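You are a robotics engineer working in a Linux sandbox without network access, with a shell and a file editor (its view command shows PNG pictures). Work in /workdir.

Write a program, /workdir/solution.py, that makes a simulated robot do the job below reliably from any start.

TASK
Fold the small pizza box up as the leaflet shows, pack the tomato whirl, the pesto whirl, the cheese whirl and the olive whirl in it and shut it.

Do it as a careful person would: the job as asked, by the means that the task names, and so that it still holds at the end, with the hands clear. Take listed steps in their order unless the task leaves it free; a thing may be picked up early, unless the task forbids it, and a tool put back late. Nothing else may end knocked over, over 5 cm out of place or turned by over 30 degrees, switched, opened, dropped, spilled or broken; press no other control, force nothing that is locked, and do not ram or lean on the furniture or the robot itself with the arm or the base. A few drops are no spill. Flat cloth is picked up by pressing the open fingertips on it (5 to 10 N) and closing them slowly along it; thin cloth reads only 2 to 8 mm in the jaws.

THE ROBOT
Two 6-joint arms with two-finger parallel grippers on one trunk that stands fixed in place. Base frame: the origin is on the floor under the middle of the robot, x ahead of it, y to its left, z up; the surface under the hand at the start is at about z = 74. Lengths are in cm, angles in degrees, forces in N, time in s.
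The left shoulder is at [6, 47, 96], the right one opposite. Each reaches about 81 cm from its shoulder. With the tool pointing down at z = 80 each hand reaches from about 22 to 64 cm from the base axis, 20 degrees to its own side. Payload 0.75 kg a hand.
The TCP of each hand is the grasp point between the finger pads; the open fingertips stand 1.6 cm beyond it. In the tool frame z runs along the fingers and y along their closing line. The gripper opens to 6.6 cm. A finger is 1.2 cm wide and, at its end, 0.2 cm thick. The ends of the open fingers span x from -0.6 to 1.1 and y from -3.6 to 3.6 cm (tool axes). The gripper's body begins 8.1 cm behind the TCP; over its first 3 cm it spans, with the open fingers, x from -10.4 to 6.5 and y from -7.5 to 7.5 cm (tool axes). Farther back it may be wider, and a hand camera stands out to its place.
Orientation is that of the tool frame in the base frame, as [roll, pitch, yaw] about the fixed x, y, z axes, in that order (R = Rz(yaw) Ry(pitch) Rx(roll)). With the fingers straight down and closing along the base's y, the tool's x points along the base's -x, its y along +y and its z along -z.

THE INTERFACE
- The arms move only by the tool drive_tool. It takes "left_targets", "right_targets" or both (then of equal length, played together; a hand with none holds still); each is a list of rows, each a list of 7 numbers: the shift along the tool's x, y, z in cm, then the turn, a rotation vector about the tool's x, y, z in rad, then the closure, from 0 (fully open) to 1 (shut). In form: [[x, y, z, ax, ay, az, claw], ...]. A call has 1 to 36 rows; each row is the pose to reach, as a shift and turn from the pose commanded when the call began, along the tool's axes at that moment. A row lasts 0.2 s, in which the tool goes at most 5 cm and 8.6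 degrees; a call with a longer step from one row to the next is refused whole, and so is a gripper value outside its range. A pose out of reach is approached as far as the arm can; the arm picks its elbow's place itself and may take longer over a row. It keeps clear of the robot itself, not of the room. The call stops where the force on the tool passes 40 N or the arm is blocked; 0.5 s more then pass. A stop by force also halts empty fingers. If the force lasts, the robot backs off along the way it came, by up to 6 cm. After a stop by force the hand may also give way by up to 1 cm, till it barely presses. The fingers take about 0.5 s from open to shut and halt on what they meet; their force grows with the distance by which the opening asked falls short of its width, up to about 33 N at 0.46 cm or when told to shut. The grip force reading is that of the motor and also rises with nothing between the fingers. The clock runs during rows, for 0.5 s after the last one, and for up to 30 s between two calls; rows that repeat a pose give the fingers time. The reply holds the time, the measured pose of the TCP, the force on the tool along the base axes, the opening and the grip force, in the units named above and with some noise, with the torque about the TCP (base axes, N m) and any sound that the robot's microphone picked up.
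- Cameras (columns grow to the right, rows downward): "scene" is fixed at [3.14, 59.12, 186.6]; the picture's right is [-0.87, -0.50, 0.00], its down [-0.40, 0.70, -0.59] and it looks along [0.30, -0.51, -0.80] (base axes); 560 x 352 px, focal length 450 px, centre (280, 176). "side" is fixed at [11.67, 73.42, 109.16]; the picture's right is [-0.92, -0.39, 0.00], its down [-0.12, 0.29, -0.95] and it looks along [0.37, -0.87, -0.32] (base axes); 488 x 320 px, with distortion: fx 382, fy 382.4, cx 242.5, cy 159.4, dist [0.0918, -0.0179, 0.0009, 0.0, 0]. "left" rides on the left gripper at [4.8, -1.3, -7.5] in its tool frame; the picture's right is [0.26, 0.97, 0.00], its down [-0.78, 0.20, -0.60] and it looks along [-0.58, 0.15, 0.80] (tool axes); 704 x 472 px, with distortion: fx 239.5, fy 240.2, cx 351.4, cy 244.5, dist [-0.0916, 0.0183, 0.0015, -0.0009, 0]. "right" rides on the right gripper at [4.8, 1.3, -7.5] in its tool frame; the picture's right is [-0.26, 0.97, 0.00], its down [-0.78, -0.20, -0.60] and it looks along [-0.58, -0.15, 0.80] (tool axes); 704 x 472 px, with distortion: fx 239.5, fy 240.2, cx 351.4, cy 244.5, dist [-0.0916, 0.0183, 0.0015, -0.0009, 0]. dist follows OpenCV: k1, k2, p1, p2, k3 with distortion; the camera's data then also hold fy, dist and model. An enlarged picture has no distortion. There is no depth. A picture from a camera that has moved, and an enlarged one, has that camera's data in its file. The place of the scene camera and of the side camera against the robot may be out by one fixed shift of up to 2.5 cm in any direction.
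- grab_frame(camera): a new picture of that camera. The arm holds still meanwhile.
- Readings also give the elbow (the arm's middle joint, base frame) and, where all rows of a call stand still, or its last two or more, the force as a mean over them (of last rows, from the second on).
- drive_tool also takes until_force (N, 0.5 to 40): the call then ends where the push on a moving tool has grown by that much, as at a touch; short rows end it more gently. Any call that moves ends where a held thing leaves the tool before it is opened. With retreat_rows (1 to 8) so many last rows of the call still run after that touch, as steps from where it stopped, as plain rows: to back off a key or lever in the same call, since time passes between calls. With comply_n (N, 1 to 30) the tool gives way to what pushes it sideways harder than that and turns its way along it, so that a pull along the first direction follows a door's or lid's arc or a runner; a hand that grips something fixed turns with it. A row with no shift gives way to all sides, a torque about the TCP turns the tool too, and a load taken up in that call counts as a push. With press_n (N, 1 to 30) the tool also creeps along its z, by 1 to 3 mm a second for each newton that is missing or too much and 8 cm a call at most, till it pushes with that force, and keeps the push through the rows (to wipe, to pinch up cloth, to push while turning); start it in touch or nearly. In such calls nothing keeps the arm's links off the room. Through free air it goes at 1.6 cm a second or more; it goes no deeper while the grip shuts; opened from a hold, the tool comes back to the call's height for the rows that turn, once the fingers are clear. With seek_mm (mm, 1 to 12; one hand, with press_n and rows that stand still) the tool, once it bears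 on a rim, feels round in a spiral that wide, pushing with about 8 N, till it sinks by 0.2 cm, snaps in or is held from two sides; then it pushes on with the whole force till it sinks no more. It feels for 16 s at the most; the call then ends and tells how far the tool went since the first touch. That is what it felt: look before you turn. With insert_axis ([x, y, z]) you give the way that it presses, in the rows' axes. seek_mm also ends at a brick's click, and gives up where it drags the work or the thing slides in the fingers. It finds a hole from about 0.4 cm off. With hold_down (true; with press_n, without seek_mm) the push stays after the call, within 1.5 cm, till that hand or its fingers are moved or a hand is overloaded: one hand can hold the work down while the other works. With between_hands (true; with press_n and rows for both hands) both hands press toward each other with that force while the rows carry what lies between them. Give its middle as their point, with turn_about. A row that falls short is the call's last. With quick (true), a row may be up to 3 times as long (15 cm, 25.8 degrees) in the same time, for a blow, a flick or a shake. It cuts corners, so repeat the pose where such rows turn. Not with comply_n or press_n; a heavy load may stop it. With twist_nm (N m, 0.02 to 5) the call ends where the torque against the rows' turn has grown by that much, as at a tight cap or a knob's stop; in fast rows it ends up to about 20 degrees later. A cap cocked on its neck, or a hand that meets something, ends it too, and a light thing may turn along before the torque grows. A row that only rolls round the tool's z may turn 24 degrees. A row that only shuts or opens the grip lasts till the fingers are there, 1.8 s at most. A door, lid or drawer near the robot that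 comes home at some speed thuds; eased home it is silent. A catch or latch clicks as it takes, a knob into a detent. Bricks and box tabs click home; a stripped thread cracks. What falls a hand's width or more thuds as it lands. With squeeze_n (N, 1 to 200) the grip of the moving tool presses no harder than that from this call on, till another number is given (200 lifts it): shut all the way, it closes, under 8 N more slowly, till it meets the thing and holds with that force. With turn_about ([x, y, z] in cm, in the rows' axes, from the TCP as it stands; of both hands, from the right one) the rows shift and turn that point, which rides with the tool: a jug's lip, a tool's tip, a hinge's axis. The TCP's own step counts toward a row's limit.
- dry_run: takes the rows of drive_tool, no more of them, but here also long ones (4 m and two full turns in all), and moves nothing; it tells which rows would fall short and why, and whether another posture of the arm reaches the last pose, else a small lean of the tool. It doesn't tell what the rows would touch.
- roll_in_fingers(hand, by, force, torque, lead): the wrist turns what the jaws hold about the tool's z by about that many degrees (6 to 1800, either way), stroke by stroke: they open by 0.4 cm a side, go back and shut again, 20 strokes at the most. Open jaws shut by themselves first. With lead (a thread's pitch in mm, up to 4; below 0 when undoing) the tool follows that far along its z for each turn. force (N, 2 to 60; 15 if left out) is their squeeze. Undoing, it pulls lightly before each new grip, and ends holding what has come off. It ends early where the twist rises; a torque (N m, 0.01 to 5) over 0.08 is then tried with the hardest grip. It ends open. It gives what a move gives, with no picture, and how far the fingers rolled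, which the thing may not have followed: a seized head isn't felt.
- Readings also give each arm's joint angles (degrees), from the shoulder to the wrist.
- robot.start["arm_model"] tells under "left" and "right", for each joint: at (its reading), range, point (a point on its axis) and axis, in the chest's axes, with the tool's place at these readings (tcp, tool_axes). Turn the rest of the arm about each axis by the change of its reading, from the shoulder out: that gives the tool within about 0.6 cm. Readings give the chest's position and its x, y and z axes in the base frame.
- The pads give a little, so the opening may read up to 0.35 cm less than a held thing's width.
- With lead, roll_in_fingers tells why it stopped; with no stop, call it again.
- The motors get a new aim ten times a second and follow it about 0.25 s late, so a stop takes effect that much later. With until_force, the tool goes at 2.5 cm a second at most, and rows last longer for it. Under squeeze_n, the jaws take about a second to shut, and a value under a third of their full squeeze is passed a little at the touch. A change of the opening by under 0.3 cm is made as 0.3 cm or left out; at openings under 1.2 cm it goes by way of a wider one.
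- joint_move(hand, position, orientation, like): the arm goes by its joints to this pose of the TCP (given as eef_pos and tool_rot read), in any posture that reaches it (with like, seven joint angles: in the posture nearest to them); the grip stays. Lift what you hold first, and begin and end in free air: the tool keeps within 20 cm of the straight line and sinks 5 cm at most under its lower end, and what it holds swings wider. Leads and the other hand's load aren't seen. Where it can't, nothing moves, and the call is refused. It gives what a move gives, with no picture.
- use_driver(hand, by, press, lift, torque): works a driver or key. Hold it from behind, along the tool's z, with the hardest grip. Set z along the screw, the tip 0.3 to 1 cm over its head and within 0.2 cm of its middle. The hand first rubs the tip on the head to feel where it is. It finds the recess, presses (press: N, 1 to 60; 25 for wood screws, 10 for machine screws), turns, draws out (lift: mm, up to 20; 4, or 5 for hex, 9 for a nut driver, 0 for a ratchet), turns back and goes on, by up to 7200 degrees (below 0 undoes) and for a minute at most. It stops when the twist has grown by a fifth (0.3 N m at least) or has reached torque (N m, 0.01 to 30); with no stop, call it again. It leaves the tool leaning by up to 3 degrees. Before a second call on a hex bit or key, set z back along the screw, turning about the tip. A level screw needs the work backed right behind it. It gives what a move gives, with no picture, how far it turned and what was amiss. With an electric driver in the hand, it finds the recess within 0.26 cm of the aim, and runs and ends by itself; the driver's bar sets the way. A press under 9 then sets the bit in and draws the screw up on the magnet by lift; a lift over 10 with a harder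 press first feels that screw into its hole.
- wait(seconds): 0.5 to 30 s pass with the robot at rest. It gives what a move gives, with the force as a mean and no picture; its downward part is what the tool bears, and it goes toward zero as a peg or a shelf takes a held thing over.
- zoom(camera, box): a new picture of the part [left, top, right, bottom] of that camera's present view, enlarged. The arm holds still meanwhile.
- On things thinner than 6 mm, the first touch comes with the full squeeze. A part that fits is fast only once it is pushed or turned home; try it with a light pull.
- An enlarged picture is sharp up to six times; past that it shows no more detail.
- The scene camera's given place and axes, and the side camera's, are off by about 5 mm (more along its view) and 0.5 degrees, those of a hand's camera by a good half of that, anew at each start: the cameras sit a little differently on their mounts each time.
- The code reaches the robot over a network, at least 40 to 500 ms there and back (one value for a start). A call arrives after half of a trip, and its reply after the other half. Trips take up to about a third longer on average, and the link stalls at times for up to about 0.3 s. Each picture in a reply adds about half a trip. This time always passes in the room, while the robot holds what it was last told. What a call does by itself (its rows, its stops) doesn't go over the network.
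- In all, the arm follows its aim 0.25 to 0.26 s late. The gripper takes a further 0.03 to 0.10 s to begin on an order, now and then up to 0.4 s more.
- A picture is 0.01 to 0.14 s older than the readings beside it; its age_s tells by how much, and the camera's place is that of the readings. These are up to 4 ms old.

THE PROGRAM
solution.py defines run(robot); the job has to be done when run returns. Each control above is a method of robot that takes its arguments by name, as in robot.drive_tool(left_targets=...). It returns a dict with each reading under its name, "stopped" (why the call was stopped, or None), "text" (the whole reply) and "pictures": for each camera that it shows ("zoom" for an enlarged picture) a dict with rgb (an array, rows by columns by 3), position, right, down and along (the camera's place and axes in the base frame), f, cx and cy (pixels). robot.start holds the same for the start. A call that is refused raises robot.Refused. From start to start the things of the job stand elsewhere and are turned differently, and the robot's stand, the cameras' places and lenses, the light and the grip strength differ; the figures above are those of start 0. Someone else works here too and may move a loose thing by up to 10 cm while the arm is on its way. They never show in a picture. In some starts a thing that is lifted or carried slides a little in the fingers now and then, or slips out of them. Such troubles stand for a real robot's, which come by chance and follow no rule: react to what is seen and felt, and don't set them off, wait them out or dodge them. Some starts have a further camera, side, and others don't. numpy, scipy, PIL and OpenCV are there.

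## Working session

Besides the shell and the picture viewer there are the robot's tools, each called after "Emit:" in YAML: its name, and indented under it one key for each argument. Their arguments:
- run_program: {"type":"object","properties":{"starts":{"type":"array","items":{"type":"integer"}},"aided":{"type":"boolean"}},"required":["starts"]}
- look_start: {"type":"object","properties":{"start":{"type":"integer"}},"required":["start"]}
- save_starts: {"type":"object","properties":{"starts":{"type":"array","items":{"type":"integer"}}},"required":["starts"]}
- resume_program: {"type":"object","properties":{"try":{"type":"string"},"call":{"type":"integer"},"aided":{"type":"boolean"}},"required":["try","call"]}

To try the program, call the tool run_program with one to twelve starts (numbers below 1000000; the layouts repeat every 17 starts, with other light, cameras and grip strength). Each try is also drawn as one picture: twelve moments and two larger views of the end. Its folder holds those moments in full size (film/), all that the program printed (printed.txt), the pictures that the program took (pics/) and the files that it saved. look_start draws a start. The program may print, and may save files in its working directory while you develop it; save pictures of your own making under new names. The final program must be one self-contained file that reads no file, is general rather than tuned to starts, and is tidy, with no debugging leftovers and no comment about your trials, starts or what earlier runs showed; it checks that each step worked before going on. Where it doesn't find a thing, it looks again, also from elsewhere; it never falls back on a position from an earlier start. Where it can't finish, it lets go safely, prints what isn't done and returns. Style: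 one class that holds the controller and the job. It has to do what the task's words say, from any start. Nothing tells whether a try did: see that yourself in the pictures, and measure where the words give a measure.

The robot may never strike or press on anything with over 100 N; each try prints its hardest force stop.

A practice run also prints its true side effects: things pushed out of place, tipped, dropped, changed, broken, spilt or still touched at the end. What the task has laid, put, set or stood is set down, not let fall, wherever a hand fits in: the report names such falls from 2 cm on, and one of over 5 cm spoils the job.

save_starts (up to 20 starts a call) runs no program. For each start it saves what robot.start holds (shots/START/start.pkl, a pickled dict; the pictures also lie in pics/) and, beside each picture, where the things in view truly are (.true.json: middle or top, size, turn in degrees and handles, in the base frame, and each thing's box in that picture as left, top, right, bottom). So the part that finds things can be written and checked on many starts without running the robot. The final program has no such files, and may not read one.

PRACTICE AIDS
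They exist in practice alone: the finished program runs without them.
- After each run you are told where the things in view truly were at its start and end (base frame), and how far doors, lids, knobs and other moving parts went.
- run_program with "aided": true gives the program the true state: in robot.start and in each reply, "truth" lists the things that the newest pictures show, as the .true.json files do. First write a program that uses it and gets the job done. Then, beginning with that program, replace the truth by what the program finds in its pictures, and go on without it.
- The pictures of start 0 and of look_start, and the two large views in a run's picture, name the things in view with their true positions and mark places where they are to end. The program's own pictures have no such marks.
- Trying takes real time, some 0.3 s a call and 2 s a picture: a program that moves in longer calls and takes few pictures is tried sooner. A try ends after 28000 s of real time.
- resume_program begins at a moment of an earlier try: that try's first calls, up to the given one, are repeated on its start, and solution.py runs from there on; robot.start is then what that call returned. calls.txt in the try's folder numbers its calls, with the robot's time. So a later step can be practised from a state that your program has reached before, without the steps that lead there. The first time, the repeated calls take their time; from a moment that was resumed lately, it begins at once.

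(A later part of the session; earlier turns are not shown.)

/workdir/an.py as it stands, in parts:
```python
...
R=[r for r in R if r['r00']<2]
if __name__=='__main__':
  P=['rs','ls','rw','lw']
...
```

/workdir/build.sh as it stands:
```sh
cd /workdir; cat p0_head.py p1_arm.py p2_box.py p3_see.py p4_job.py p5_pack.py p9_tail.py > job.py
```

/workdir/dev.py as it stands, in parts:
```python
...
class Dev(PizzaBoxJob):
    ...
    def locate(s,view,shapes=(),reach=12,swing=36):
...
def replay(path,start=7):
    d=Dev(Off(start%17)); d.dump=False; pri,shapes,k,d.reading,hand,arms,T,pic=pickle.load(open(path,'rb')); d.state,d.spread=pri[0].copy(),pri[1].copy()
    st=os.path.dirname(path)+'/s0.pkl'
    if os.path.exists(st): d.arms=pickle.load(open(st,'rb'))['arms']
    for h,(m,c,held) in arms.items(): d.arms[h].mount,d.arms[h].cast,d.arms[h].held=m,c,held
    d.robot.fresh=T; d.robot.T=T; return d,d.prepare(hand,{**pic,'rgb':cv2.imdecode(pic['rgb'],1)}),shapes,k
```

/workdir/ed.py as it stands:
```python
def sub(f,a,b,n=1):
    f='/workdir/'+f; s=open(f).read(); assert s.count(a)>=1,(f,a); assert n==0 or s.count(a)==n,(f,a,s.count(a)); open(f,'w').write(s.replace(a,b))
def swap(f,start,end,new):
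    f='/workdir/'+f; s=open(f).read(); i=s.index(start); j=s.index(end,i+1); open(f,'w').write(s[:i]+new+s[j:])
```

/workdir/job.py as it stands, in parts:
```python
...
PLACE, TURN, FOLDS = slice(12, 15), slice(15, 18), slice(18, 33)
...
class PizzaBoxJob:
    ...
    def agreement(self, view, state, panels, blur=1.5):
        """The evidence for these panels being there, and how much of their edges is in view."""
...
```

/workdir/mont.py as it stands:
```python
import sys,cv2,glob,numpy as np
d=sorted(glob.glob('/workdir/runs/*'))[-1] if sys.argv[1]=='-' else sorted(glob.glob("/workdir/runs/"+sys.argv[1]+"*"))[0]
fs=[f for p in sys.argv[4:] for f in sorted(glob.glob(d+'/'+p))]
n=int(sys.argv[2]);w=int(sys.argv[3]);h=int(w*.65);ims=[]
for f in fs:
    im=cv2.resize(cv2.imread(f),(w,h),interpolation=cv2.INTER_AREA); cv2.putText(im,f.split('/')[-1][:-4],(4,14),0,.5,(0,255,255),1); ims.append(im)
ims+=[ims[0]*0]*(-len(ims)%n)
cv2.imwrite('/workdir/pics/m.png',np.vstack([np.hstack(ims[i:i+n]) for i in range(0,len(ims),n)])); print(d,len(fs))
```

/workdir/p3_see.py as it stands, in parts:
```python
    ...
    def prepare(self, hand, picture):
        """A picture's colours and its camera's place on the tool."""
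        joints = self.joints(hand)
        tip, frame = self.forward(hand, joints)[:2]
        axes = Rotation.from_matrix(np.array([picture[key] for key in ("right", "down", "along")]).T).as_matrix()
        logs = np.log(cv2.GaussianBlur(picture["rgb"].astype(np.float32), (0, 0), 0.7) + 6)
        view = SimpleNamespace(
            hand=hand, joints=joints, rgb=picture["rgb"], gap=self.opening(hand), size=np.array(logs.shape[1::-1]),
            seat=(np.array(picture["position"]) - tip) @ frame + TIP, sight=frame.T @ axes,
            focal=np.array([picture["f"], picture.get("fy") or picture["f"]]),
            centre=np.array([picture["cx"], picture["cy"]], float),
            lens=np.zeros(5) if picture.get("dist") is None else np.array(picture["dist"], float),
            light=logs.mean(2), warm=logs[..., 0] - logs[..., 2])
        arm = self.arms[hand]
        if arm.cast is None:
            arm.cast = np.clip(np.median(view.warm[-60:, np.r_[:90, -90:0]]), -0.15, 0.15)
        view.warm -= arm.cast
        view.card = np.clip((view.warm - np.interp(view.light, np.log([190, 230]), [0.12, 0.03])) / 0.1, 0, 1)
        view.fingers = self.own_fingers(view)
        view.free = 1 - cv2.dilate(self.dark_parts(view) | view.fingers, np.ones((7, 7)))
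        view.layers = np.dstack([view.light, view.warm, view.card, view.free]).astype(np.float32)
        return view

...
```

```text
truly, parts that move: small pizza box right lid wing turns from 90 (shut) to 0 (open) degrees: 0 at the start, 0 to 172 on the way, 89.5 at the end; small pizza box right back ear turns from 90 (shut) to 0 (open) degrees: 0 at the start, -6.9 to 172 on the way, 89.8 at the end; small pizza box lid turns from 90 (shut) to 0 (open) degrees: 0 at the start, -1.2 to 94.3 on the way, 94.3 at the end; small pizza box back wall turns from 90 (shut) to 0 (open) degrees: -0 at the start, -0.7 to 90.6 on the way, 88 at the end; small pizza box right side turns from 90 (shut) to 0 (open) degrees: -0 at the start, -0 to 138.5 on the way, 89.6 at the end; small pizza box lid flap turns from 90 (shut) to 0 (open) degrees: 0 at the start, 0 to 125.4 on the way, 85.5 at the end; small pizza box left lid wing turns from 90 (shut) to 0 (open) degrees: 0 at the start, 0 to 172 on the way, 89.2 at the end; small pizza box left back ear turns from 90 (shut) to 0 (open) degrees: 0 at the start, -15.3 to 172 on the way, 89.8 at the end

start 115: the program ran to its end; ended at 1326 s after 745 calls; force stops 3, the hardest at 40 N; side effects: none; picture: runs/097_start115/film.png
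truly, at the start (base frame, cm): small pizza box middle [33.2, 10.9, 74.1], turned -160.0 degrees; tomato whirl middle [32.8, -33.2, 75.5], turned -116.0 degrees; small pizza box inside top [33.2, 10.8, 74.3], turned -160.0 degrees; pesto whirl middle [28.9, -40.9, 75.5], turned -46.0 degrees; cheese whirl middle [40.5, -37.0, 75.5], turned 24.0 degrees; olive whirl middle [36.6, -44.7, 75.5], turned 94.0 degrees; small pizza box right back ear middle [26.9, -3.2, 74.1], turned to 0.0 degrees (shut 90.0, open 0.0); small pizza box right lid wing middle [31.5, -13.3, 74.1], turned to 0.0 degrees (shut 90.0, open 0.0); small pizza box back wall middle [37.0, 0.4, 74.1], turned to -0.0 degrees (shut 90.0, open 0.0); small pizza box lid middle [40.6, -9.7, 74.1], turned to 0.0 degrees (shut 90.0, open 0.0); small pizza box right side middle [23.1, 7.3, 74.1], turned to 0.0 degrees (shut 90.0, open 0.0); small baking tray middle [34.7, -38.9, 74.5], turned -116.0 degrees; small pizza box left back ear middle [47.0, 4.0, 74.1], turned to 0.0 degrees (shut 90.0, open 0.0); small pizza box lid flap middle [44.0, -19.3, 74.1], turned to 0.0 degrees (shut 90.0, open 0.0); small pizza box left lid wing middle [49.8, -6.8, 74.1], turned to 0.0 degrees (shut 90.0, open 0.0); small pizza box left side middle [43.3, 14.5, 74.1], turned to -0.0 degrees (shut 90.0, open 0.0)
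truly, at the end (base frame, cm): small pizza box middle [35.4, 6.4, 74.1], turned -179.0 degrees; tomato whirl middle [33.5, 3.9, 75.4], turned -85.0 degrees; small pizza box inside top [35.4, 6.3, 74.3], turned -179.0 degrees; pesto whirl middle [40.0, 3.9, 75.4], turned -51.0 degrees; cheese whirl middle [33.2, 10.6, 75.4], turned 27.0 degrees; olive whirl middle [40.4, 10.8, 75.4], turned 90.0 degrees; small baking tray middle [34.7, -39.0, 74.5], turned -116.0 degrees; small pizza box wall top middle [35.3, 14.8, 79.3], turned to 84.4 degrees (shut 90.0, open 0.0); small pizza box front wall middle [35.3, 15.1, 76.7], turned to 89.5 degrees (shut 90.0, open 0.0); small pizza box inner wall middle [35.3, 14.4, 76.8], turned to 94.7 degrees (shut 90.0, open 0.0); small pizza box left front ear middle [40.5, 14.9, 76.7], turned to 89.6 degrees (shut 90.0, open 0.0); small pizza box lid flap middle [35.3, 13.9, 76.5], turned to 85.2 degrees (shut 90.0, open 0.0); small pizza box back wall middle [35.5, -2.3, 76.7], turned to 87.7 degrees (shut 90.0, open 0.0); small pizza box right back ear middle [30.2, -2.0, 76.7], turned to 89.7 degrees (shut 90.0, open 0.0); small pizza box left back ear middle [40.8, -1.8, 76.7], turned to 89.7 degrees (shut 90.0, open 0.0); small pizza box lid middle [35.4, 5.7, 78.9], turned to 94.6 degrees (shut 90.0, open 0.0)
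truly, parts that move: small pizza box right back ear turns from 90 (shut) to 0 (open) degrees: 0 at the start, -9.4 to 172 on the way, 89.7 at the end; small pizza box right lid wing turns from 90 (shut) to 0 (open) degrees: 0 at the start, 0 to 169.5 on the way, 90.4 at the end; small pizza box back wall turns from 90 (shut) to 0 (open) degrees: -0 at the start, -0.6 to 90.6 on the way, 87.7 at the end; small pizza box lid turns from 90 (shut) to 0 (open) degrees: 0 at the start, -0.1 to 94.6 on the way, 94.6 at the end; small pizza box right side turns from 90 (shut) to 0 (open) degrees: 0 at the start, 0 to 138.3 on the way, 89.6 at the end; small pizza box left back ear turns from 90 (shut) to 0 (open) degrees: 0 at the start, -16.3 to 172 on the way, 89.7 at the end; small pizza box lid flap turns from 90 (shut) to 0 (open) degrees: 0 at the start, 0 to 117.7 on the way, 85.2 at the end; small pizza box left lid wing turns from 90 (shut) to 0 (open) degrees: 0 at the start, 0 to 171.7 on the way, 88.7 at the end

start 116: the program ran to its end; ended at 1393 s after 748 calls; force stops 4, the hardest at 40 N; side effects: none; picture: runs/097_start116/film.png
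truly, at the start (base frame, cm): small pizza box middle [33.1, 11.2, 74.1], turned 161.0 degrees; tomato whirl middle [28.0, -39.0, 75.5], turned -93.0 degrees; small pizza box inside top [33.1, 11.1, 74.3], turned 161.0 degrees; pesto whirl middle [27.6, -47.5, 75.5], turned -23.0 degrees; cheese whirl middle [36.6, -39.4, 75.5], turned 47.0 degrees; olive whirl middle [36.2, -48.0, 75.5], turned 117.0 degrees; small pizza box lid middle [26.0, -9.5, 74.1], turned to 0.0 degrees (shut 90.0, open 0.0); small pizza box back wall middle [29.5, 0.6, 74.1], turned to -0.0 degrees (shut 90.0, open 0.0); small pizza box left lid wing middle [35.0, -12.9, 74.1], turned to 0.0 degrees (shut 90.0, open 0.0); small pizza box left back ear middle [39.6, -2.8, 74.1], turned to 0.0 degrees (shut 90.0, open 0.0); small pizza box right lid wing middle [16.7, -6.6, 74.1], turned to 0.0 degrees (shut 90.0, open 0.0); small pizza box right back ear middle [19.4, 4.2, 74.1], turned to 0.0 degrees (shut 90.0, open 0.0); small pizza box lid flap middle [22.7, -19.2, 74.1], turned to 0.0 degrees (shut 90.0, open 0.0); small baking tray middle [32.1, -43.5, 74.5], turned -93.0 degrees; small pizza box left side middle [43.3, 7.8, 74.1], turned to -0.0 degrees (shut 90.0, open 0.0); small pizza box right side middle [23.0, 14.7, 74.1], turned to -0.0 degrees (shut 90.0, open 0.0)
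truly, at the end (base frame, cm): small pizza box middle [34.8, 6.1, 74.1], turned -180.0 degrees; tomato whirl middle [32.5, 3.8, 75.4], turned -99.0 degrees; small pizza box inside top [34.8, 6.0, 74.3], turned -180.0 degrees; pesto whirl middle [39.1, 3.7, 75.4], turned -28.0 degrees; cheese whirl middle [32.9, 9.9, 75.4], turned 50.0 degrees; olive whirl middle [39.4, 10.4, 75.4], turned 115.0 degrees; small pizza box wall top middle [34.8, 14.5, 79.3], turned to 85.8 degrees (shut 90.0, open 0.0); small baking tray middle [32.0, -43.5, 74.5], turned -93.0 degrees; small pizza box front wall middle [34.8, 14.8, 76.7], turned to 89.5 degrees (shut 90.0, open 0.0); small pizza box inner wall middle [34.8, 14.1, 76.8], turned to 93.4 degrees (shut 90.0, open 0.0); small pizza box right front ear middle [29.5, 14.5, 76.7], turned to 89.6 degrees (shut 90.0, open 0.0); small pizza box left front ear middle [40.0, 14.5, 76.7], turned to 89.6 degrees (shut 90.0, open 0.0); small pizza box lid flap middle [34.8, 13.7, 76.5], turned to 86.4 degrees (shut 90.0, open 0.0); small pizza box back wall middle [34.8, -2.6, 76.7], turned to 88.6 degrees (shut 90.0, open 0.0); small pizza box right back ear middle [29.5, -2.1, 76.7], turned to 92.7 degrees (shut 90.0, open 0.0); small pizza box lid middle [34.8, 5.5, 78.9], turned to 93.6 degrees (shut 90.0, open 0.0)
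truly, parts that move: small pizza box lid turns from 90 (shut) to 0 (open) degrees: 0 at the start, -2.1 to 93.6 on the way, 93.6 at the end; small pizza box back wall turns from 90 (shut) to 0 (open) degrees: -0 at the start, -0.6 to 90.6 on the way, 88.6 at the end; small pizza box left lid wing turns from 90 (shut) to 0 (open) degrees: 0 at the start, 0 to 172 on the way, 93.1 at the end; small pizza box left back ear turns from 90 (shut) to 0 (open) degrees: 0 at the start, -16.9 to 172 on the way, 93 at the end; small pizza box right lid wing turns from 90 (shut) to 0 (open) degrees: 0 at the start, 0 to 166.4 on the way, 88 at the end; small pizza box right back ear turns from 90 (shut) to 0 (open) degrees: 0 at the start, -4.7 to 172 on the way, 92.7 at the end; small pizza box lid flap turns from 90 (shut) to 0 (open) degrees: 0 at the start, 0 to 122.9 on the way, 86.4 at the end; small pizza box left side turns from 90 (shut) to 0 (open) degrees: -0 at the start, -0 to 145.2 on the way, 89.7 at the end

start 117: the program ran to its end; ended at 1277 s after 657 calls; force stops 1, the hardest at 40 N; side effects: none; picture: runs/097_start117/film.png
truly, at the start (base frame, cm): small pizza box middle [31.0, 19.3, 74.1], turned -108.0 degrees; tomato whirl middle [56.8, -17.4, 75.5], turned -50.0 degrees; small pizza box inside top [31.1, 19.2, 74.3], turned -108.0 degrees; pesto whirl middle [62.4, -23.9, 75.5], turned 20.0 degrees; cheese whirl middle [63.4, -11.8, 75.5], turned 90.0 degrees; olive whirl middle [68.9, -18.4, 75.5], turned 160.0 degrees; small pizza box right back ear middle [38.3, 5.7, 74.1], turned to 0.0 degrees (shut 90.0, open 0.0); small pizza box right side middle [27.7, 9.1, 74.1], turned to -0.0 degrees (shut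 90.0, open 0.0); small pizza box back wall middle [41.7, 15.8, 74.1], turned to -0.0 degrees (shut 90.0, open 0.0); small pizza box right lid wing middle [49.2, 3.2, 74.1], turned to 0.0 degrees (shut 90.0, open 0.0); small pizza box right front ear middle [17.0, 12.6, 74.1], turned to -0.0 degrees (shut 90.0, open 0.0); small pizza box lid middle [51.9, 12.6, 74.1], turned to 0.0 degrees (shut 90.0, open 0.0); small pizza box front wall middle [20.3, 22.7, 74.1], turned to -0.0 degrees (shut 90.0, open 0.0); small pizza box left back ear middle [44.9, 26.0, 74.1], turned to 0.0 degrees (shut 90.0, open 0.0); small pizza box left side middle [34.3, 29.5, 74.1], turned to -0.0 degrees (shut 90.0, open 0.0); small pizza box wall top middle [17.5, 23.6, 74.1], turned to -0.0 degrees (shut 90.0, open 0.0)
truly, at the end (base frame, cm): small pizza box middle [35.1, 6.4, 74.1], turned -179.0 degrees; tomato whirl middle [33.0, 3.8, 75.4], turned -50.0 degrees; small pizza box inside top [35.1, 6.2, 74.3], turned -179.0 degrees; pesto whirl middle [39.3, 4.0, 75.4], turned 16.0 degrees; cheese whirl middle [33.6, 9.9, 75.4], turned 97.0 degrees; olive whirl middle [39.7, 10.7, 75.4], turned 167.0 degrees; small pizza box wall top middle [35.0, 14.7, 79.3], turned to 84.8 degrees (shut 90.0, open 0.0); small pizza box front wall middle [35.0, 15.1, 76.7], turned to 89.5 degrees (shut 90.0, open 0.0); small pizza box inner wall middle [35.0, 14.4, 76.8], turned to 94.3 degrees (shut 90.0, open 0.0); small pizza box right front ear middle [29.8, 14.6, 76.7], turned to 89.6 degrees (shut 90.0, open 0.0); small pizza box left front ear middle [40.3, 14.8, 76.7], turned to 89.6 degrees (shut 90.0, open 0.0); small pizza box lid flap middle [35.0, 13.9, 76.5], turned to 86.0 degrees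 (shut 90.0, open 0.0); small pizza box back wall middle [35.3, -2.3, 76.7], turned to 88.4 degrees (shut 90.0, open 0.0); small pizza box right back ear middle [29.9, -2.0, 76.7], turned to 89.5 degrees (shut 90.0, open 0.0); small pizza box lid middle [35.1, 5.7, 78.9], turned to 93.9 degrees (shut 90.0, open 0.0); small pizza box left back ear middle [40.6, -1.9, 76.7], turned to 89.5 degrees (shut 90.0, open 0.0)
truly, parts that move: small pizza box right back ear turns from 90 (shut) to 0 (open) degrees: 0 at the start, -6.9 to 172 on the way, 89.5 at the end; small pizza box right side turns from 90 (shut) to 0 (open) degrees: -0 at the start, -0 to 139.6 on the way, 89.6 at the end; small pizza box back wall turns from 90 (shut) to 0 (open) degrees: -0 at the start, -4.7 to 90.6 on the way, 88.4 at the end; small pizza box right lid wing turns from 90 (shut) to 0 (open) degrees: 0 at the start, 0 to 168.4 on the way, 88.4 at the end; small pizza box right front ear turns from 90 (shut) to 0 (open) degrees: -0 at the start, -6.8 to 148.5 on the way, 89.6 at the end; small pizza box lid turns from 90 (shut) to 0 (open) degrees: 0 at the start, -3.8 to 93.9 on the way, 93.9 at the end; small pizza box front wall turns from 90 (shut) to 0 (open) degrees: -0 at the start, -0 to 90.5 on the way, 89.5 at the end; small pizza box left back ear turns from 90 (shut) to 0 (open) degrees: 0 at the start, -9.7 to 172 on the way, 89.5 at the end

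start 134: the program ran to its end; ended at 609 s after 298 calls; force stops 6, the hardest at 43 N; side effects: none; picture: runs/097_start134/film.png
truly, at the start (base frame, cm): small pizza box middle [31.0, 19.3, 74.1], turned -108.0 degrees; tomato whirl middle [56.8, -17.4, 75.5], turned -50.0 degrees; small pizza box inside top [31.1, 19.2, 74.3], turned -108.0 degrees; pesto whirl middle [62.4, -23.9, 75.5], turned 20.0 degrees; cheese whirl middle [63.4, -11.8, 75.5], turned 90.0 degrees; olive whirl middle [68.9, -18.4, 75.5], turned 160.0 degrees; small pizza box right side middle [27.7, 9.1, 74.1], turned to -0.0 degrees (shut 90.0, open 0.0); small pizza box right back ear middle [38.3, 5.7, 74.1], turned to 0.0 degrees (shut 90.0, open 0.0); small pizza box back wall middle [41.7, 15.8, 74.1], turned to -0.0 degrees (shut 90.0, open 0.0); small pizza box right front ear middle [17.0, 12.6, 74.1], turned to -0.0 degrees (shut 90.0, open 0.0); small pizza box front wall middle [20.3, 22.7, 74.1], turned to -0.0 degrees (shut 90.0, open 0.0); small pizza box right lid wing middle [49.2, 3.2, 74.1], turned to 0.0 degrees (shut 90.0, open 0.0); small pizza box left side middle [34.3, 29.5, 74.1], turned to -0.0 degrees (shut 90.0, open 0.0); small pizza box left back ear middle [44.9, 26.0, 74.1], turned to 0.0 degrees (shut 90.0, open 0.0); small pizza box lid middle [51.9, 12.6, 74.1], turned to 0.0 degrees (shut 90.0, open 0.0); small pizza box wall top middle [17.5, 23.6, 74.1], turned to -0.0 degrees (shut 90.0, open 0.0)
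truly, at the end (base frame, cm): small pizza box middle [36.7, 15.3, 74.1], turned 180.0 degrees; tomato whirl middle [57.6, -19.0, 75.5], turned -52.0 degrees; small pizza box inside top [36.7, 15.2, 74.3], turned 180.0 degrees; pesto whirl middle [62.9, -25.7, 75.5], turned 19.0 degrees; cheese whirl middle [64.2, -13.7, 75.5], turned 89.0 degrees; olive whirl middle [69.6, -20.3, 75.5], turned 159.0 degrees; small pizza box inner wall middle [36.7, 32.3, 74.2], turned to -0.0 degrees (shut 90.0, open 0.0); small pizza box right front ear middle [30.8, 24.1, 77.3], turned to 81.1 degrees (shut 90.0, open 0.0); small pizza box wall top middle [36.7, 29.5, 74.2], turned to -0.0 degrees (shut 90.0, open 0.0); small pizza box left front ear middle [42.7, 24.1, 77.3], turned to 81.6 degrees (shut 90.0, open 0.0); small pizza box front wall middle [36.7, 26.6, 74.2], turned to 0.3 degrees (shut 90.0, open 0.0); small pizza box lid flap middle [36.5, -16.8, 74.2], turned to 0.1 degrees (shut 90.0, open 0.0); small pizza box right side middle [28.0, 15.4, 76.7], turned to 77.3 degrees (shut 90.0, open 0.0); small pizza box left side middle [45.4, 15.3, 76.6], turned to 76.1 degrees (shut 90.0, open 0.0); small pizza box right lid wing middle [26.9, -6.9, 74.2], turned to 0.3 degrees (shut 90.0, open 0.0); small pizza box lid middle [36.6, -6.6, 74.2], turned to -0.0 degrees (shut 90.0, open 0.0)
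truly, parts that move: small pizza box right side turns from 90 (shut) to 0 (open) degrees: -0 at the start, -0 to 141 on the way, 77.3 at the end; small pizza box right back ear turns from 90 (shut) to 0 (open) degrees: 0 at the start, -12.4 to 0.5 on the way, 0.4 at the end; small pizza box back wall turns from 90 (shut) to 0 (open) degrees: -0 at the start, -0.6 to 0.1 on the way, 0 at the end; small pizza box right front ear turns from 90 (shut) to 0 (open) degrees: -0 at the start, -12.5 to 149.5 on the way, 81.1 at the end; small pizza box front wall turns from 90 (shut) to 0 (open) degrees: -0 at the start, -0 to 0.8 on the way, 0.3 at the end; small pizza box right lid wing turns from 90 (shut) to 0 (open) degrees: 0 at the start, 0 to 0.3 on the way, 0.3 at the end; small pizza box left side turns from 90 (shut) to 0 (open) degrees: -0 at the start, -0 to 139.9 on the way, 76.1 at the end; small pizza box left back ear turns from 90 (shut) to 0 (open) degrees: 0 at the start, -10.7 to 0.5 on the way, 0.4 at the end
```

```bash
cd /workdir; ./fl 097_start100 6 7 | cut -c1-260 | head -24; python3 ps.py 097 | tail -3; grep -c . runs/097_start134/log.txt;  awk '/== 2 /{f=1} f' runs/097_start134/log.txt | cut -c1-150 | head -44
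```

```text
== 6 square the back ears: ok t=608 | rs=89 rbe=94 rfe=90 fr=89 to=90 
 BRING[ 46. 18. 162.] L(e(0.0,0.0,0)) L(e(0.0,0.1,-0)) L(e(0.0,-0.0,0)) 
 337 prise  .(6.6) .(5.1) .(4.3) =>.(6.6) L(e(-0.1,0.0,1) rw=1/0) L(e(-0.0,-0.0,1) rw=2/0) 
 349 prise  .(6.5) .(5.3) .(4.6) =>.(6.6) L(e(-0.1,-0.0,0) rw=2/0) L(e(-0.1,-0.1,-0) rw=3/0) 
 362 prise  .(6.6) 27(6.2) 40(5.9) 51(5.5) 62(5.1) =>28(6.6) L(e(0.0,0.0,-0) rw=76/28) 
 372 bend rw= 0(6.6) 13(5.2) .(3.8) .(2.7) .(0.7) =>.(6.6) L(e(-0.1,-0.0,-0) rw=28/13) 
 383 prise  .(6.6) .(6.6) 37(6.2) 60(5.6) 81(4.9) =>39(6.6) L(e(0.1,-0.0,0) rw=80/39) 
 394 bend rw= 0(6.6) 16(5.0) .(4.1) .(2.9) .(0.8) =>.(6.6) L(e(-0.1,-0.1,1) rw=32/16) 
 404 prise  .(6.6) .(6.5) 41(6.2) 65(5.5) 88(4.6) =>43(6.6) L(e(-0.0,0.0,0) rw=38/43) 
 415 prise  .(6.6) 60(4.8) 76(4.3) 88(4.0) 99(3.7) =>50(6.6) L(e(-0.1,-0.0,-0) rw=81/50) BRING[ 35. 19. 174.] L(e(0.0,-0.1,-0)) L(e(0.0,-0.1,0)) L(e(0.1,-0.1,0) rw=81/50) 
 444 prise  .(6.5) 4(5.4) .(4.7) =>.(6.6) L(e(0.2,-0.2,0) rw=81/50 lw=1/4) L(e(0.2,-0.2,0) rw=81/50 lw=2/4) 
 459 prise  .(6.5) 25(5.5) 35(5.1) 44(4.9) 22(4.4) =>.(6.6) L(e(0.2,-0.2,1) rw=81/50 lw=22/22) L(e(0.2,-0.2,1) rw=81/50) 
 472 prise  .(6.6) .(6.5) 47(5.8) 70(5.0) !93(4.0) =>52,47(6.6) L(e(0.2,-0.2,0) rw=81/52 lw=49/47) 
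 483 prise  .(6.6) 72(4.8) 90(4.2) 97(3.5) 50,116(2.6) =>46,58(6.6) BRING[ 35. 19. 174.] L(e(0.2,-0.3,1) lw=83) L(e(0.2,-0.3,0)) L(e(0.2,-0.3,1) rw=81/45 lw=83/58) 
 506 bend lw= 0(6.6) 21(4.8) .(3.6) .(2.5) .(0.7) =>.(6.6) L(e(0.3,-0.2,1) rw=81/45 lw=33/21) L(e(0.3,-0.2,1) rw=81/45 lw=32/21) 
 518 prise  .(6.6) .(6.5) 47(5.5) 74(4.3) 121(2.2) =>60(6.6) BRING[ 35. 19. 174.] L(e(0.3,-0.4,0) lw=50) L(e(0.2,-0.3,1) lw=55) L(e(0.2,-0.3,1) rw=81/45 lw=60/60) 
 540 bend  .(6.6) 79(5.4) 110(3.9) 139(2.6) 166(1.2) =>87(6.6) L(e(0.2,-0.3,1) rw=81/45 lw=85/87) 
== 7 fold the wings: ok t=1048 | rs=89 rbe=93 rfe=90 fr=89 to=87 rw=45

097/134 ls -+             [10.3 z0.2 F-8,16,30] [10.2 z0.3 F-5,13,23]
097/134 rs +              [10.2 z0.3 F-12,10,30]
{'ls': [14, 20, 5, 10], 'rs': [11, 14, 8, 10], 'rw': [10, 13, 7, 9], 'lw': [10, 17, 3, 9], 'fl': [9, 11, 7, 9]}
208
== 2 fold in the front ears: ok t=439 | rs=77 ba=-1 rfe=81 fr=1 ls=76 lfe=82 @=40.7,18.4,181
SAVED s2 at call 218
  219 bring [ 40.5  18.4 180.7] -> [ 37.  15. 180.]
 221 look l ok 86/159  box 40.6,18.4,181 e(-0.1,-0.0,-0) 
   224 pull l at 9.0,-2.1,2.4 e 0.1,-0.1,-0.1 w3.5/3.5 g0 F1,-1,4 | 
   225 pull l at 9.0,-2.2,2.2 e 0.1,-0.2,-0.3 w0.2/0.0 g12 F3,-2,3 | rs=90 @=39.9,18.4,181
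   226 pull l at 8.9,-2.0,2.4 e 0.0,-0.0,-0.1 w0.2/0.0 g11 F-6,9,2 | @=36.4,14.9,181 tilt1
   227 pull l at 9.0,-1.8,12.2 e 0.0,0.2,0.2 w6.6/6.6 g0 F-2,2,-9 | rs=78 @=36.4,14.9,181
 229 look l ok 83/158  box 36.3,14.9,181 e(-0.1,-0.0,-0) 
 231 look l ok 65/129 [65, 61, 57, 46, 32, 24, 16, 33] box 36.4,14.7,181 e(-0.0,-0.2,-0) fr=0/0 to=-0/0 in=-0/0
 233 look r ok 66/145  box 36.4,14.8,181 e(0.0,-0.1,-0) 
   236 pin r at -0.2,4.5,0.6 e -0.2,-0.0,0.3 w6.6/6.6 g0 F6,10,16 | @=36.5,15.0,181
   237 settle l at 0.4,-17.1,1.3 e 0.4,0.0,-0.2 w6.6/6.6 g0 F-6,2,4 | @=36.4,14.9,181
   238 settle l at -0.1,-17.0,1.6 e -0.1,0.1,0.1 w6.6/6.6 g0 F-2,0,-7 | @=36.4,14.9,180
   !! 239 ['stopped in row 9 (left hand): the force on the tool passed its limit at 40 N (the readings are from after the ']
   240 recover r at -0.2,4.6,0.5 e -0.0,0.1,-0.1 w6.6/6.6 g0 F6,10,14 | 
   240 curl_strip l STOP at -0.2,-16.8,0.6 e 0.0,-0.0,-0.0 w6.5/6.6 g0 F3,-3,3 | 
Trying to raise the front wall: the left hand was stopped.
   241 back_off l at -0.4,-17.3,10.8 e -0.2,0.0,0.3 w6.6/6.6 g0 F-2,0,-9 | 
   242 back_off r at -0.1,7.1,9.9 e 0.0,0.1,-0.1 w6.6/6.6 g0 F12,18,-5 | 
 246 look l ok 64/129 [64, 63, 57, 54, 56] box 36.4,14.8,181 e(0.0,-0.1,1) fr=0/0 to=0/-0 in=0
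 248 look l ok 67/129 [67, 62, 58, 48, 34, 25, 18, 35] box 36.4,14.7,181 e(0.0,-0.2,1) fr=0/0 to=-0/-0 in=-0/0
 250 look r ok 67/144  box 36.5,14.8,181 e(0.1,-0.1,1) 
   253 pin r at -0.0,4.2,0.6 e -0.0,-0.3,0.3 w6.6/6.6 g0 F8,12,18 | @=36.5,15.2,180
   !! 257 ['stopped in row 9 (left hand): the force on the tool passed its limit at 40 N (the readings are from after the ']
   258 recover r at -0.1,4.4,0.5 e -0.1,0.1,-0.1 w6.6/6.6 g0 F-3,-4,17 | @=36.5,15.1,180
   258 curl_strip l STOP at -0.1,-16.6,0.6 e -0.1,-0.1,-0.0 w6.5/6.6 g0 F6,-6,2 | 
Trying to raise the front wall: the left hand was stopped.
   259 back_off l at -0.1,-17.6,10.7 e -0.0,-0.4,0.2 w6.6/6.6 g0 F-2,0,-9 | 
   260 back_off r at -0.0,6.9,9.8 e -0.1,0.0,-0.1 w6.6/6.6 g0 F12,19,-4 | 
 264 look l ok 64/127 [64, 63, 58, 54, 56] box 36.5,15.1,180 e(-0.0,0.0,0) fr=0/0 to=0/-0 in=-0
 266 look l ok 67/128 [67, 65, 59, 49, 34, 25, 17, 36] box 36.5,15.0,180 e(-0.0,-0.1,0) fr=0/0 to=-0/-0 in=-0/-0
 268 look r ok 71/146  box 36.5,15.0,180 e(0.0,-0.1,0) 
   271 pin r at -0.3,4.4,0.7 e -0.3,-0.1,0.4 w6.6/6.6 g0 F10,17,17 | @=36.7,15.4,180
   273 settle l at -0.1,-17.0,1.7 e -0.1,0.0,0.1 w6.6/6.6 g0 F-4,2,-9 | @=36.7,15.3,180
   !! 275 ['stopped in row 8 (left hand): the force on the tool passed its limit at 40 N (the readings are from after the ']
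   276 recover r at -0.2,4.5,0.6 e 0.0,0.0,0.1 w6.6/6.6 g0 F-5,-4,16 | @=36.6,15.3,180
   276 curl_strip l STOP at 0.2,-17.1,0.6 e 0.0,0.0,0.0 w6.6/6.6 g0 F4,-2,5 | 
Trying to raise the front wall: the left hand was stopped.
   277 back_off l at 0.2,-17.6,10.7 e 0.1,-0.0,0.2 w6.6/6.6 g0 F-2,1,-10 | 
   278 back_off r at -0.1,7.1,9.7 e 0.0,0.1,-0.2 w6.6/6.6 g0 F12,18,-5 | @=36.7,15.3,180
 282 look l ok 57/129 [57, 56, 51, 47, 48] box 36.6,15.3,180 e(-0.1,0.0,0) fr=0/0 to=-0/-0 in=-0
 284 look l ok 67/127 [67, 63, 60, 49, 35, 24, 17, 35] box 36.6,15.2,180 e(-0.1,-0.1,0) fr=0/0 to=-0/-0 in=-0/-0
 286 look r ok 69/144  box 36.6,15.2,180 e(-0.1,-0.1,0) 
```

```bash
cd /workdir && grep -n "rw=76/28\|rw=80/39\|rw=81/50\|lw=83/58" runs/097_start100/log.txt | cut -c1-100 | head -5; grep -h "curl_strip" runs/097*/log.txt runs/091*/log.txt | cut -c1-110 | awk 'NR%1==0' | grep -v ",8\.[0-9] \|,7\.[0-9] \|,9\.[0-9] " | head -60
```

```text
263: 369 look r ok 46/116  box 46.5,17.9,164 e(0.0,0.0,-0) rw=76/28
277: 390 look r ok 48/118  box 46.8,17.7,164 e(0.1,-0.0,0) rw=80/39
300: 422 look r ok 44/119  box 46.4,17.1,165 e(-0.1,-0.0,-0) rw=81/50
308: 437 look r ok 38/97  box 35.0,18.6,174 e(0.1,-0.1,0) rw=81/50
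315: 449 look r ok 38/95  box 35.1,18.6,173 e(0.2,-0.2,0) rw=81/50 lw=1/4
   207 curl_strip l at -0.3,-16.1,0.5 e -0.3,0.1,0.2 w6.6/6.6 g0 F-10,20,8 | @=36.8,14.9,180
   208 curl_strip l at -0.2,-13.9,4.2 e -0.2,0.7,0.0 w6.6/6.6 g0 F-2,8,-6 | to=15 in=41 @=36.8,14.8,180
   319 curl_strip l at -0.1,-16.1,0.5 e -0.1,0.1,0.2 w6.6/6.6 g0 F-9,18,13 | @=35.7,15.7,182
   320 curl_strip l at -0.2,-14.5,4.2 e -0.2,0.1,0.0 w6.6/6.6 g0 F-7,17,1 | to=14 in=31 @=35.8,15.5,182
   268 curl_strip l at -0.1,-16.2,0.4 e -0.1,0.0,0.1 w6.6/6.6 g0 F-15,19,13 | 
   269 curl_strip l at -0.1,-14.4,4.4 e -0.1,0.2,0.2 w6.6/6.6 g0 F-4,13,-1 | to=14 in=36 @=36.7,15.0,180
   252 curl_strip l at -0.1,-16.0,0.5 e -0.1,0.2,0.2 w6.6/6.6 g0 F-11,17,7 | @=36.1,15.2,181
   253 curl_strip l at -0.1,-14.1,4.2 e -0.1,0.5,-0.0 w6.6/6.6 g0 F-2,8,-5 | to=16 in=39 @=36.1,15.1,181
   226 curl_strip l at -0.1,-16.0,0.5 e -0.1,0.2,0.2 w6.6/6.6 g0 F-14,18,11 | @=37.5,15.8,180
   227 curl_strip l at -0.1,-14.0,4.2 e -0.1,0.6,0.0 w6.6/6.6 g0 F-2,9,-3 | to=14 in=40 @=37.5,15.7,180
   276 curl_strip l at -0.1,-16.2,0.5 e -0.1,-0.0,0.1 w6.6/6.6 g0 F-13,20,13 | 
   277 curl_strip l at 0.0,-14.1,4.3 e 0.0,0.5,0.1 w6.6/6.6 g0 F-2,8,-3 | to=14 in=41 @=38.3,13.8,181
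   261 curl_strip l at -0.3,-16.0,0.5 e -0.3,0.2,0.2 w6.6/6.6 g0 F-8,16,10 | 
   262 curl_strip l at -0.2,-14.2,4.5 e -0.2,0.4,0.3 w6.6/6.6 g0 F-3,12,-1 | to=18 in=32 @=37.9,16.5,181
   268 curl_strip l at -0.2,-16.0,0.6 e -0.2,0.2,0.2 w6.6/6.6 g2 F-12,18,14 | @=36.9,15.8,180
   269 curl_strip l at -0.0,-14.4,4.2 e -0.0,0.2,-0.0 w6.6/6.6 g2 F-2,11,-3 | to=16 in=33 @=36.9,15.7,180
   192 curl_strip l at -0.1,-16.2,0.5 e -0.1,0.0,0.2 w6.6/6.6 g1 F-11,21,10 | @=36.4,15.1,181
   193 curl_strip l at -0.1,-14.2,4.2 e -0.1,0.4,0.0 w6.6/6.6 g0 F-2,9,-6 | to=16 in=38 @=36.4,15.0,181
   240 curl_strip l STOP at -0.2,-16.8,0.6 e 0.0,-0.0,-0.0 w6.5/6.6 g0 F3,-3,3 | 
   258 curl_strip l STOP at -0.1,-16.6,0.6 e -0.1,-0.1,-0.0 w6.5/6.6 g0 F6,-6,2 | 
   276 curl_strip l STOP at 0.2,-17.1,0.6 e 0.0,0.0,0.0 w6.6/6.6 g0 F4,-2,5 | 
   294 curl_strip l STOP at -0.1,-16.5,0.6 e -0.0,-0.1,-0.0 w6.6/6.6 g0 F2,-4,1 | 
   224 curl_strip l at -0.1,-16.1,0.5 e -0.1,0.1,0.1 w6.6/6.6 g0 F-13,22,8 | @=36.2,15.2,181
   225 curl_strip l at -0.1,-14.5,4.3 e -0.1,0.1,0.1 w6.6/6.6 g0 F-8,16,4 | to=12 in=37
   393 curl_strip l at -0.1,-16.0,0.5 e -0.1,0.2,0.2 w6.6/6.6 g1 F-9,16,9 | @=37.6,16.0,180
   394 curl_strip l at 0.0,-14.5,4.3 e 0.0,0.1,0.1 w6.6/6.6 g1 F-2,13,-0 | to=17 in=30
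   248 curl_strip l at 0.0,-16.2,0.5 e 0.0,0.0,0.1 w6.6/6.6 g0 F-15,20,15 | @=35.8,15.4,181
   249 curl_strip l at 0.0,-14.1,4.2 e 0.0,0.4,0.1 w6.6/6.6 g0 F-3,8,-4 | to=14 in=40 @=35.9,15.3,181
   210 curl_strip l at -0.1,-16.2,0.4 e -0.1,-0.0,0.1 w6.6/6.6 g1 F-11,19,6 | @=37.5,15.7,179
   211 curl_strip l at -0.1,-14.4,4.5 e -0.1,0.2,0.3 w6.6/6.6 g1 F-3,14,2 | to=12 in=40
   264 curl_strip l STOP at -0.0,-16.4,0.6 e 0.0,-0.1,-0.0 w6.5/6.6 g0 F6,-6,1 | 
   281 curl_strip l at -0.2,-16.2,0.6 e -0.2,0.0,0.2 w6.6/6.6 g0 F-7,15,9 | 
   282 curl_strip l at -0.1,-14.1,4.3 e -0.1,0.5,0.1 w6.6/6.6 g0 F-2,8,-4 | to=14 in=41 @=37.4,16.2,179
   220 curl_strip l at -0.3,-16.2,0.5 e -0.3,0.0,0.1 w6.6/6.6 g1 F-14,19,7 | @=38.4,15.9,180
   221 curl_strip l at -0.2,-14.5,4.3 e -0.2,0.1,0.1 w6.6/6.6 g1 F-4,15,-1 | to=15 in=33 @=38.5,15.9,180
   238 curl_strip l at -0.2,-15.8,0.5 e -0.2,0.4,0.2 w6.6/6.6 g0 F-14,16,11 | 
   239 curl_strip l at -0.0,-13.9,4.2 e -0.0,0.7,-0.0 w6.6/6.6 g0 F-1,7,-5 | to=28 in=22 @=37.0,16.4,182
   224 curl_strip l STOP at 0.1,-16.6,0.6 e 0.1,-0.1,-0.0 w6.5/6.6 g0 F6,-6,-2 | 
   241 curl_strip l STOP at 0.3,-17.1,0.5 e 0.0,0.0,-0.0 w6.5/6.6 g0 F-1,0,-1 | 
   258 curl_strip l at -0.2,-16.0,0.6 e -0.2,0.3,0.2 w6.6/6.6 g2 F-13,19,15 | 
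   259 curl_strip l at -0.1,-14.3,4.3 e -0.1,0.3,0.2 w6.6/6.6 g2 F-2,11,-2 | to=18 in=32 @=36.6,16.1,182
   278 curl_strip l at -0.2,-16.0,0.5 e -0.2,0.2,0.2 w6.6/6.6 g0 F-16,20,11 | @=38.4,13.8,181
   279 curl_strip l at -0.2,-14.5,4.3 e -0.2,0.1,0.1 w6.6/6.6 g1 F-5,15,2 | to=15 in=32 @=38.4,13.7,181
   273 curl_strip l at -0.2,-16.4,0.5 e -0.2,-0.1,0.2 w6.6/6.6 g0 F-16,22,14 | 
   274 curl_strip l at -0.2,-14.0,4.4 e -0.2,0.5,0.2 w6.6/6.6 g0 F-1,7,-4 | to=13 in=45 @=38.4,16.8,181
   272 curl_strip l at -0.2,-16.1,0.5 e -0.2,0.1,0.2 w6.6/6.6 g0 F-14,20,10 | @=36.0,14.9,180
   273 curl_strip l at -0.1,-13.9,4.3 e -0.1,0.6,0.1 w6.6/6.6 g0 F-2,6,-5 | to=15 in=41 @=36.1,14.9,180
   215 curl_strip l at -0.0,-16.1,0.5 e -0.0,0.1,0.2 w6.6/6.6 g0 F-10,18,9 | @=36.1,14.7,180
   216 curl_strip l at 0.1,-13.8,4.4 e 0.1,0.8,0.2 w6.6/6.6 g1 F-3,8,-6 | to=15 in=42
```

View /workdir/runs/097_start100/v369.jpg

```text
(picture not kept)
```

```bash
cd /workdir && cat > t6.py <<'E'
from dev import *
import re,glob
def scan(path,start,name):
    d,view,shapes,k=replay(path,start); i=d.index[name]; mean=d.state[FOLDS][i]; sd=d.spread[18+i,18+i]**.5
    PizzaBoxJob.locate.__get__(d); d.fits=[]; PizzaBoxJob.locate(d,view,shapes,**k); st=d.state.copy(); est=st[18+i]; o=[]
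    for a in range(0,101,10):
        st[18+i]=a; r=max((d.agreement(view,np.r_[st[:18+i],b,st[19+i:]],d.carried[:,i],2.5) for b in np.arange(a-5,a+5,2.5))); o.append(f'{a}:{r[0]:.1f}/{r[1]:.0f}')
    print(path[-22:],f"prior {mean:.0f}±{sd:.0f} est {est:.0f} true {d.robot.T[name]['now']:.0f}",' '.join(o))
if __name__=='__main__':
  for c,n in((369,'right wing'),(390,'right wing'),(411,'right wing'),(422,'right wing')):
    try: scan(f'/workdir/runs/097_start100/v{c}.pk',100,n)
    except FileNotFoundError as e: print(e)
E
python3 t6.py; grep "lw=83" runs/097_start100/log.txt | head -2
```

```text
s/097_start100/v369.pk prior 16±15 est 76 true 28 0:-4.3/25 10:-3.7/25 20:-2.0/24 30:-1.8/29 40:-3.3/28 50:-3.4/26 60:-2.7/24 70:-1.3/20 80:2.1/9 90:-0.2/21 100:-4.0/24
s/097_start100/v390.pk prior 43±15 est 80 true 39 0:-3.7/25 10:-4.1/25 20:-4.7/25 30:-1.9/29 40:-1.1/29 50:-5.1/27 60:-4.9/25 70:-3.5/23 80:0.8/8 90:0.2/9 100:-4.0/24
s/097_start100/v411.pk prior 49±15 est 38 true 43 0:-4.7/25 10:-4.7/25 20:-3.8/25 30:-1.5/29 40:-1.1/29 50:-4.1/28 60:-4.4/25 70:-3.6/24 80:1.0/10 90:0.6/7 100:-3.0/23
s/097_start100/v422.pk prior 38±15 est 81 true 50 0:-4.9/25 10:-5.2/25 20:-4.1/25 30:-4.2/25 40:-4.4/28 50:-0.3/28 60:-6.4/26 70:-5.6/24 80:0.7/6 90:-0.4/2 100:-4.1/24
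 491 look l ok 32/88  box 33.9,19.1,167 e(0.2,-0.3,1) lw=83
 502 look r ok 24/137 [24, -22] box 34.8,19.0,173 e(0.2,-0.3,1) rw=81/45 lw=83/58
```

```bash
cd /workdir && cat > t7.py <<'E'
from dev import *
d,view,shapes,k=replay('/workdir/runs/097_start100/v369.pk',100)
print('cast',d.arms['right'].cast)
for p in((130,335),(200,355),(100,310),(150,200),(310,340),(280,460)): print(p,view.rgb[p],'warm %.2f card %.2f'%(view.warm[p],view.card[p]))
import glob
for f in sorted(glob.glob('runs/09[17]_start*/s0.pkl')):
    a=pickle.load(open(f,'rb'))['arms']; print(f[5:17],*['%.2f'%a[h].cast for h in a],end=' | ')
E
python3 t7.py; ls runs/*/v*.pk | wc -l; cat ev.py | head -40; nproc
```

```text
cast 0.10973024
(130, 335) [249 253 215] warm 0.03 card 0.03
(200, 355) [251 251 209] warm 0.07 card 0.38
(100, 310) [251 253 213] warm 0.05 card 0.17
(150, 200) [214 184 138] warm 0.31 card 1.00
(310, 340) [249 233 179] warm 0.21 card 1.00
(280, 460) [122 149 168] warm -0.41 card 0.00
091_start28/ 0.15 0.04 | 091_start33/ 0.12 0.15 | 091_start34/ 0.11 -0.00 | 091_start35/ 0.15 0.07 | 091_start36/ 0.06 -0.02 | 091_start39/ 0.09 0.14 | 091_start42/ 0.14 -0.01 | 091_start44/ -0.04 -0.13 | 091_start46/ 0.08 0.05 | 091_start47/ -0.01 0.02 | 091_start48/ 0.08 -0.00 | 091_start49/ 0.07 0.05 | 097_start100 0.15 0.11 | 097_start110 -0.02 0.04 | 097_start111 0.12 0.04 | 097_start112 0.05 -0.01 | 097_start113 0.15 0.12 | 097_start114 -0.01 0.02 | 097_start115 0.04 -0.03 | 097_start116 0.14 0.03 | 097_start117 0.04 0.00 | 097_start134 0.15 0.15 | 7896
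import sys,glob
from dev import *
import io,contextlib
rows=[]
for run in sys.argv[1:]:
    n=int(run.split('start')[1])
    for p in sorted(glob.glob(f'runs/{run}/v*.pk'),key=lambda p:int(p.split('/v')[-1][:-3]))[::int(os.environ.get('K',1))]:
        d,v,sh,k=replay(p,n); T=d.robot.T
        loose=[m for m,i in d.index.items() if d.spread[18+i,18+i]>36 and m in T]
        if not loose or sh: continue
        with contextlib.redirect_stdout(io.StringIO()): ok=d.locate(v,sh,**k)
        for m in loose: rows.append((run[-7:],p[-7:],m,ok,round(d.angle(m)),round(T[m]['now'])))
bad=[r for r in rows if not r[3] or abs(r[4]-r[5])>4]
print(len(rows),len(bad)); print(*bad,sep='\n')
2
```

```bash
cd /workdir && cat > mis.py <<'E'
import sys,re,glob
n=0;o=[]
for run in sys.argv[1:]:
  for f in sorted(glob.glob(f'runs/{run}_start*/log.txt')):
    last={}
    for l in open(f):
        if ' look ' in l:
            n+=1
            if 'FAIL' in l: o.append(f"{f[5:-8]}:{l.split()[0]}:FAIL")
            for k,a,b in re.findall(r' (\w+)=(-?\d+)/(-?\d+)',l):
                if abs(int(a)-int(b))>14 and abs(last.get(k,-99)-int(a))>4: o.append(f"{f[5:-8]}:{l.split()[0]}:{k}={a}/{b}")
                last[k]=int(a)
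print(n,len(o)); print(' '.join(o).replace('_start','/'))
E
python3 mis.py 086 091 097
```

```text
3793 27
086/12:441:rw=11/30 086/12:463:rw=2/46 086/13:59:rs=17/43 086/13:510:rw=11/42 086/37:500:rw=2/48 086/40:423:rw=14/33 086/42:343:FAIL 086/42:388:rw=13/28 086/42:409:rw=8/45 086/45:410:rw=4/46 086/5:446:rw=6/28 086/5:774:FAIL 091/36:364:FAIL 091/36:364:fr=52/33 091/36:364:to=40/23 091/36:364:in=61/18 091/36:364:rs=91/75 091/36:368:to=6/23 091/36:726:FAIL 091/36:818:FAIL 097/100:369:rw=76/28 097/100:379:rw=28/13 097/100:390:rw=80/39 097/100:401:rw=32/16 097/100:422:rw=81/50 097/100:502:lw=83/58 097/134:148:rs=33/63
```

```bash
cd /workdir && python3 - <<'E'
from ed import *
sub('p3_see.py','''        view.layers = np.dstack([view.light, view.warm, view.card, view.free]).astype(np.float32)
''','''        glare = np.interp(view.light, np.log([222, 236]), [0, 1])
        view.layers = np.dstack([view.light, view.warm, np.maximum(view.card, glare), view.free]).astype(np.float32)
''')
E
sh build.sh; cat > t8.py <<'E'
from dev import *
import io,contextlib
for c in sys.argv[1:]:
    r,call,m=c.split(':')[:3]; run,n=r.split('/'); p=f'/workdir/runs/{run}_start{n}/v{int(call):03d}.pk'
    d,v,sh,k=replay(p,int(n)); s=io.StringIO()
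    with contextlib.redirect_stdout(s): d.locate(v,sh,**k)
    print(c,'->',s.getvalue().strip()[:150])
E
python3 t8.py $(python3 mis.py 086 091 097 | tail -1 | sed 's/091.36:364:[a-z]*=[^ ]*//g')
```

```text
086/12:441:rw=11/30 -> 0 look r ok 62/141  box 39.7,14.1,181 e(0.0,-0.3,-0) rbe=88/97 rw=11/30
086/12:463:rw=2/46 -> 0 look r ok 62/136  box 39.8,14.3,180 e(0.1,-0.2,-1) rbe=89/97 rw=2/46
086/13:59:rs=17/43 -> 0 look l ok 73/134  box 40.1,17.2,192 e(-0.7,-0.9,-1) rs=17/43
086/13:510:rw=11/42 -> 0 look r ok 72/140  box 39.5,13.8,184 e(-0.2,-0.7,-0) rw=11/42
086/37:500:rw=2/48 -> 0 look r ok 71/137  box 38.6,13.0,181 e(0.5,-0.3,-0) rw=2/48
086/40:423:rw=14/33 -> 0 look r ok 67/145  box 39.4,13.7,182 e(-0.3,-0.9,-0) rw=14/33
086/42:343:FAIL -> 0 look l ok 14/85 [14, 12] box 38.8,14.0,178 e(0.4,-0.7,-3) rbe=88/98
086/42:388:rw=13/28 -> 0 look r ok 63/134  box 39.6,14.5,182 e(0.8,-0.3,-1) rw=14/28
086/42:409:rw=8/45 -> 0 look r ok 60/135  box 39.2,14.3,182 e(0.8,-0.3,-1) rw=8/45
086/45:410:rw=4/46 -> 0 look r ok 63/134  box 39.3,13.7,181 e(0.1,0.2,-0) rw=4/46
086/5:446:rw=6/28 -> 0 look r ok 67/141  box 39.9,13.9,182 e(-0.7,0.3,0) rbe=90/98 rw=6/28
086/5:774:FAIL -> 0 look r FAIL 4/79 [4, 4] box 34.6,14.8,180 e(-2.3,0.9,4) to=80/88 fl=22/37
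091/36:364:FAIL -> 0 look l FAIL 11/108 [-1, 4, 9, 5, -4, 7, 11, -2] box 39.8,14.9,175 e(1.8,-1.6,-2) fr=52/33 to=40/23 in=61/18 rs=91/75 ls=90/78
091/36:368:to=6/23 -> 0 look l ok 60/138 [58, 60, 56, 55, 51] box 38.4,16.7,177 e(0.4,0.2,-0) fr=44/33 to=6/23 in=22/18 rs=74/75 rbe=80/81 ls=76/78 lbe=79/82
091/36:726:FAIL -> 0 look l FAIL 6/67 [6, -17] box 37.9,6.6,177 e(0.1,-0.5,-3)
091/36:818:FAIL -> 0 look l FAIL 8/60 [8, -16] box 37.8,6.8,178 e(0.5,-0.4,-2) lbe=93/83
097/100:369:rw=76/28 -> 0 look r ok 64/142  box 46.5,17.9,164 e(0.0,-0.0,0) rw=27/28
097/100:379:rw=28/13 -> 0 look r ok 60/143  box 46.7,17.9,164 e(-0.1,-0.0,-0) rw=28/13
097/100:390:rw=80/39 -> 0 look r ok 65/145  box 46.8,17.7,164 e(0.1,-0.0,0) rw=38/39
097/100:401:rw=32/16 -> 0 look r ok 54/146  box 46.8,17.3,165 e(-0.1,-0.1,1) rw=32/16
097/100:422:rw=81/50 -> 0 look r ok 64/145  box 46.4,17.1,165 e(-0.1,-0.0,-0) rw=49/50
097/100:502:lw=83/58 -> 0 look r ok 34/137 [34, -22] box 34.8,19.0,173 e(0.2,-0.3,1) rw=81/45 lw=83/58
097/134:148:rs=33/63 -> 0 look l ok 57/110  box 41.2,16.7,183 e(-0.4,-0.4,0) rs=33/63
```

```bash
cd /workdir && python3 mont.py 096_start111 4 352 'pics/63[3-9]_right.png' 'pics/6[4-8]?_right.png' && awk '$1>=588 && $1<=625' runs/096_start111/calls.txt | awk '{printf "%s:%s%s ",$1,$2,($4=="grab_frame"?"G":"")}'
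```

```text
/workdir/runs/096_start111 13
588:1180.6G 589:1182.1 590:1186.7 591:1186.8G 592:1189.3 593:1189.5G 594:1191.0 595:1191.3G 596:1192.8 597:1193.9 598:1194.8 599:1195.7 600:1197.0 601:1200.6 602:1201.7 603:1209.8 604:1211.0 605:1212.3 606:1212.6G 607:1214.0 608:1214.9 609:1215.8 610:1218.2 611:1221.9 612:1223.5 613:1223.6G 614:1225.6 615:1225.8G 616:1227.6 617:1228.7 618:1233.3 619:1233.5G 620:1236.5 621:1236.7G 622:1238.2 623:1238.3G 624:1239.8 625:1241.0 
```

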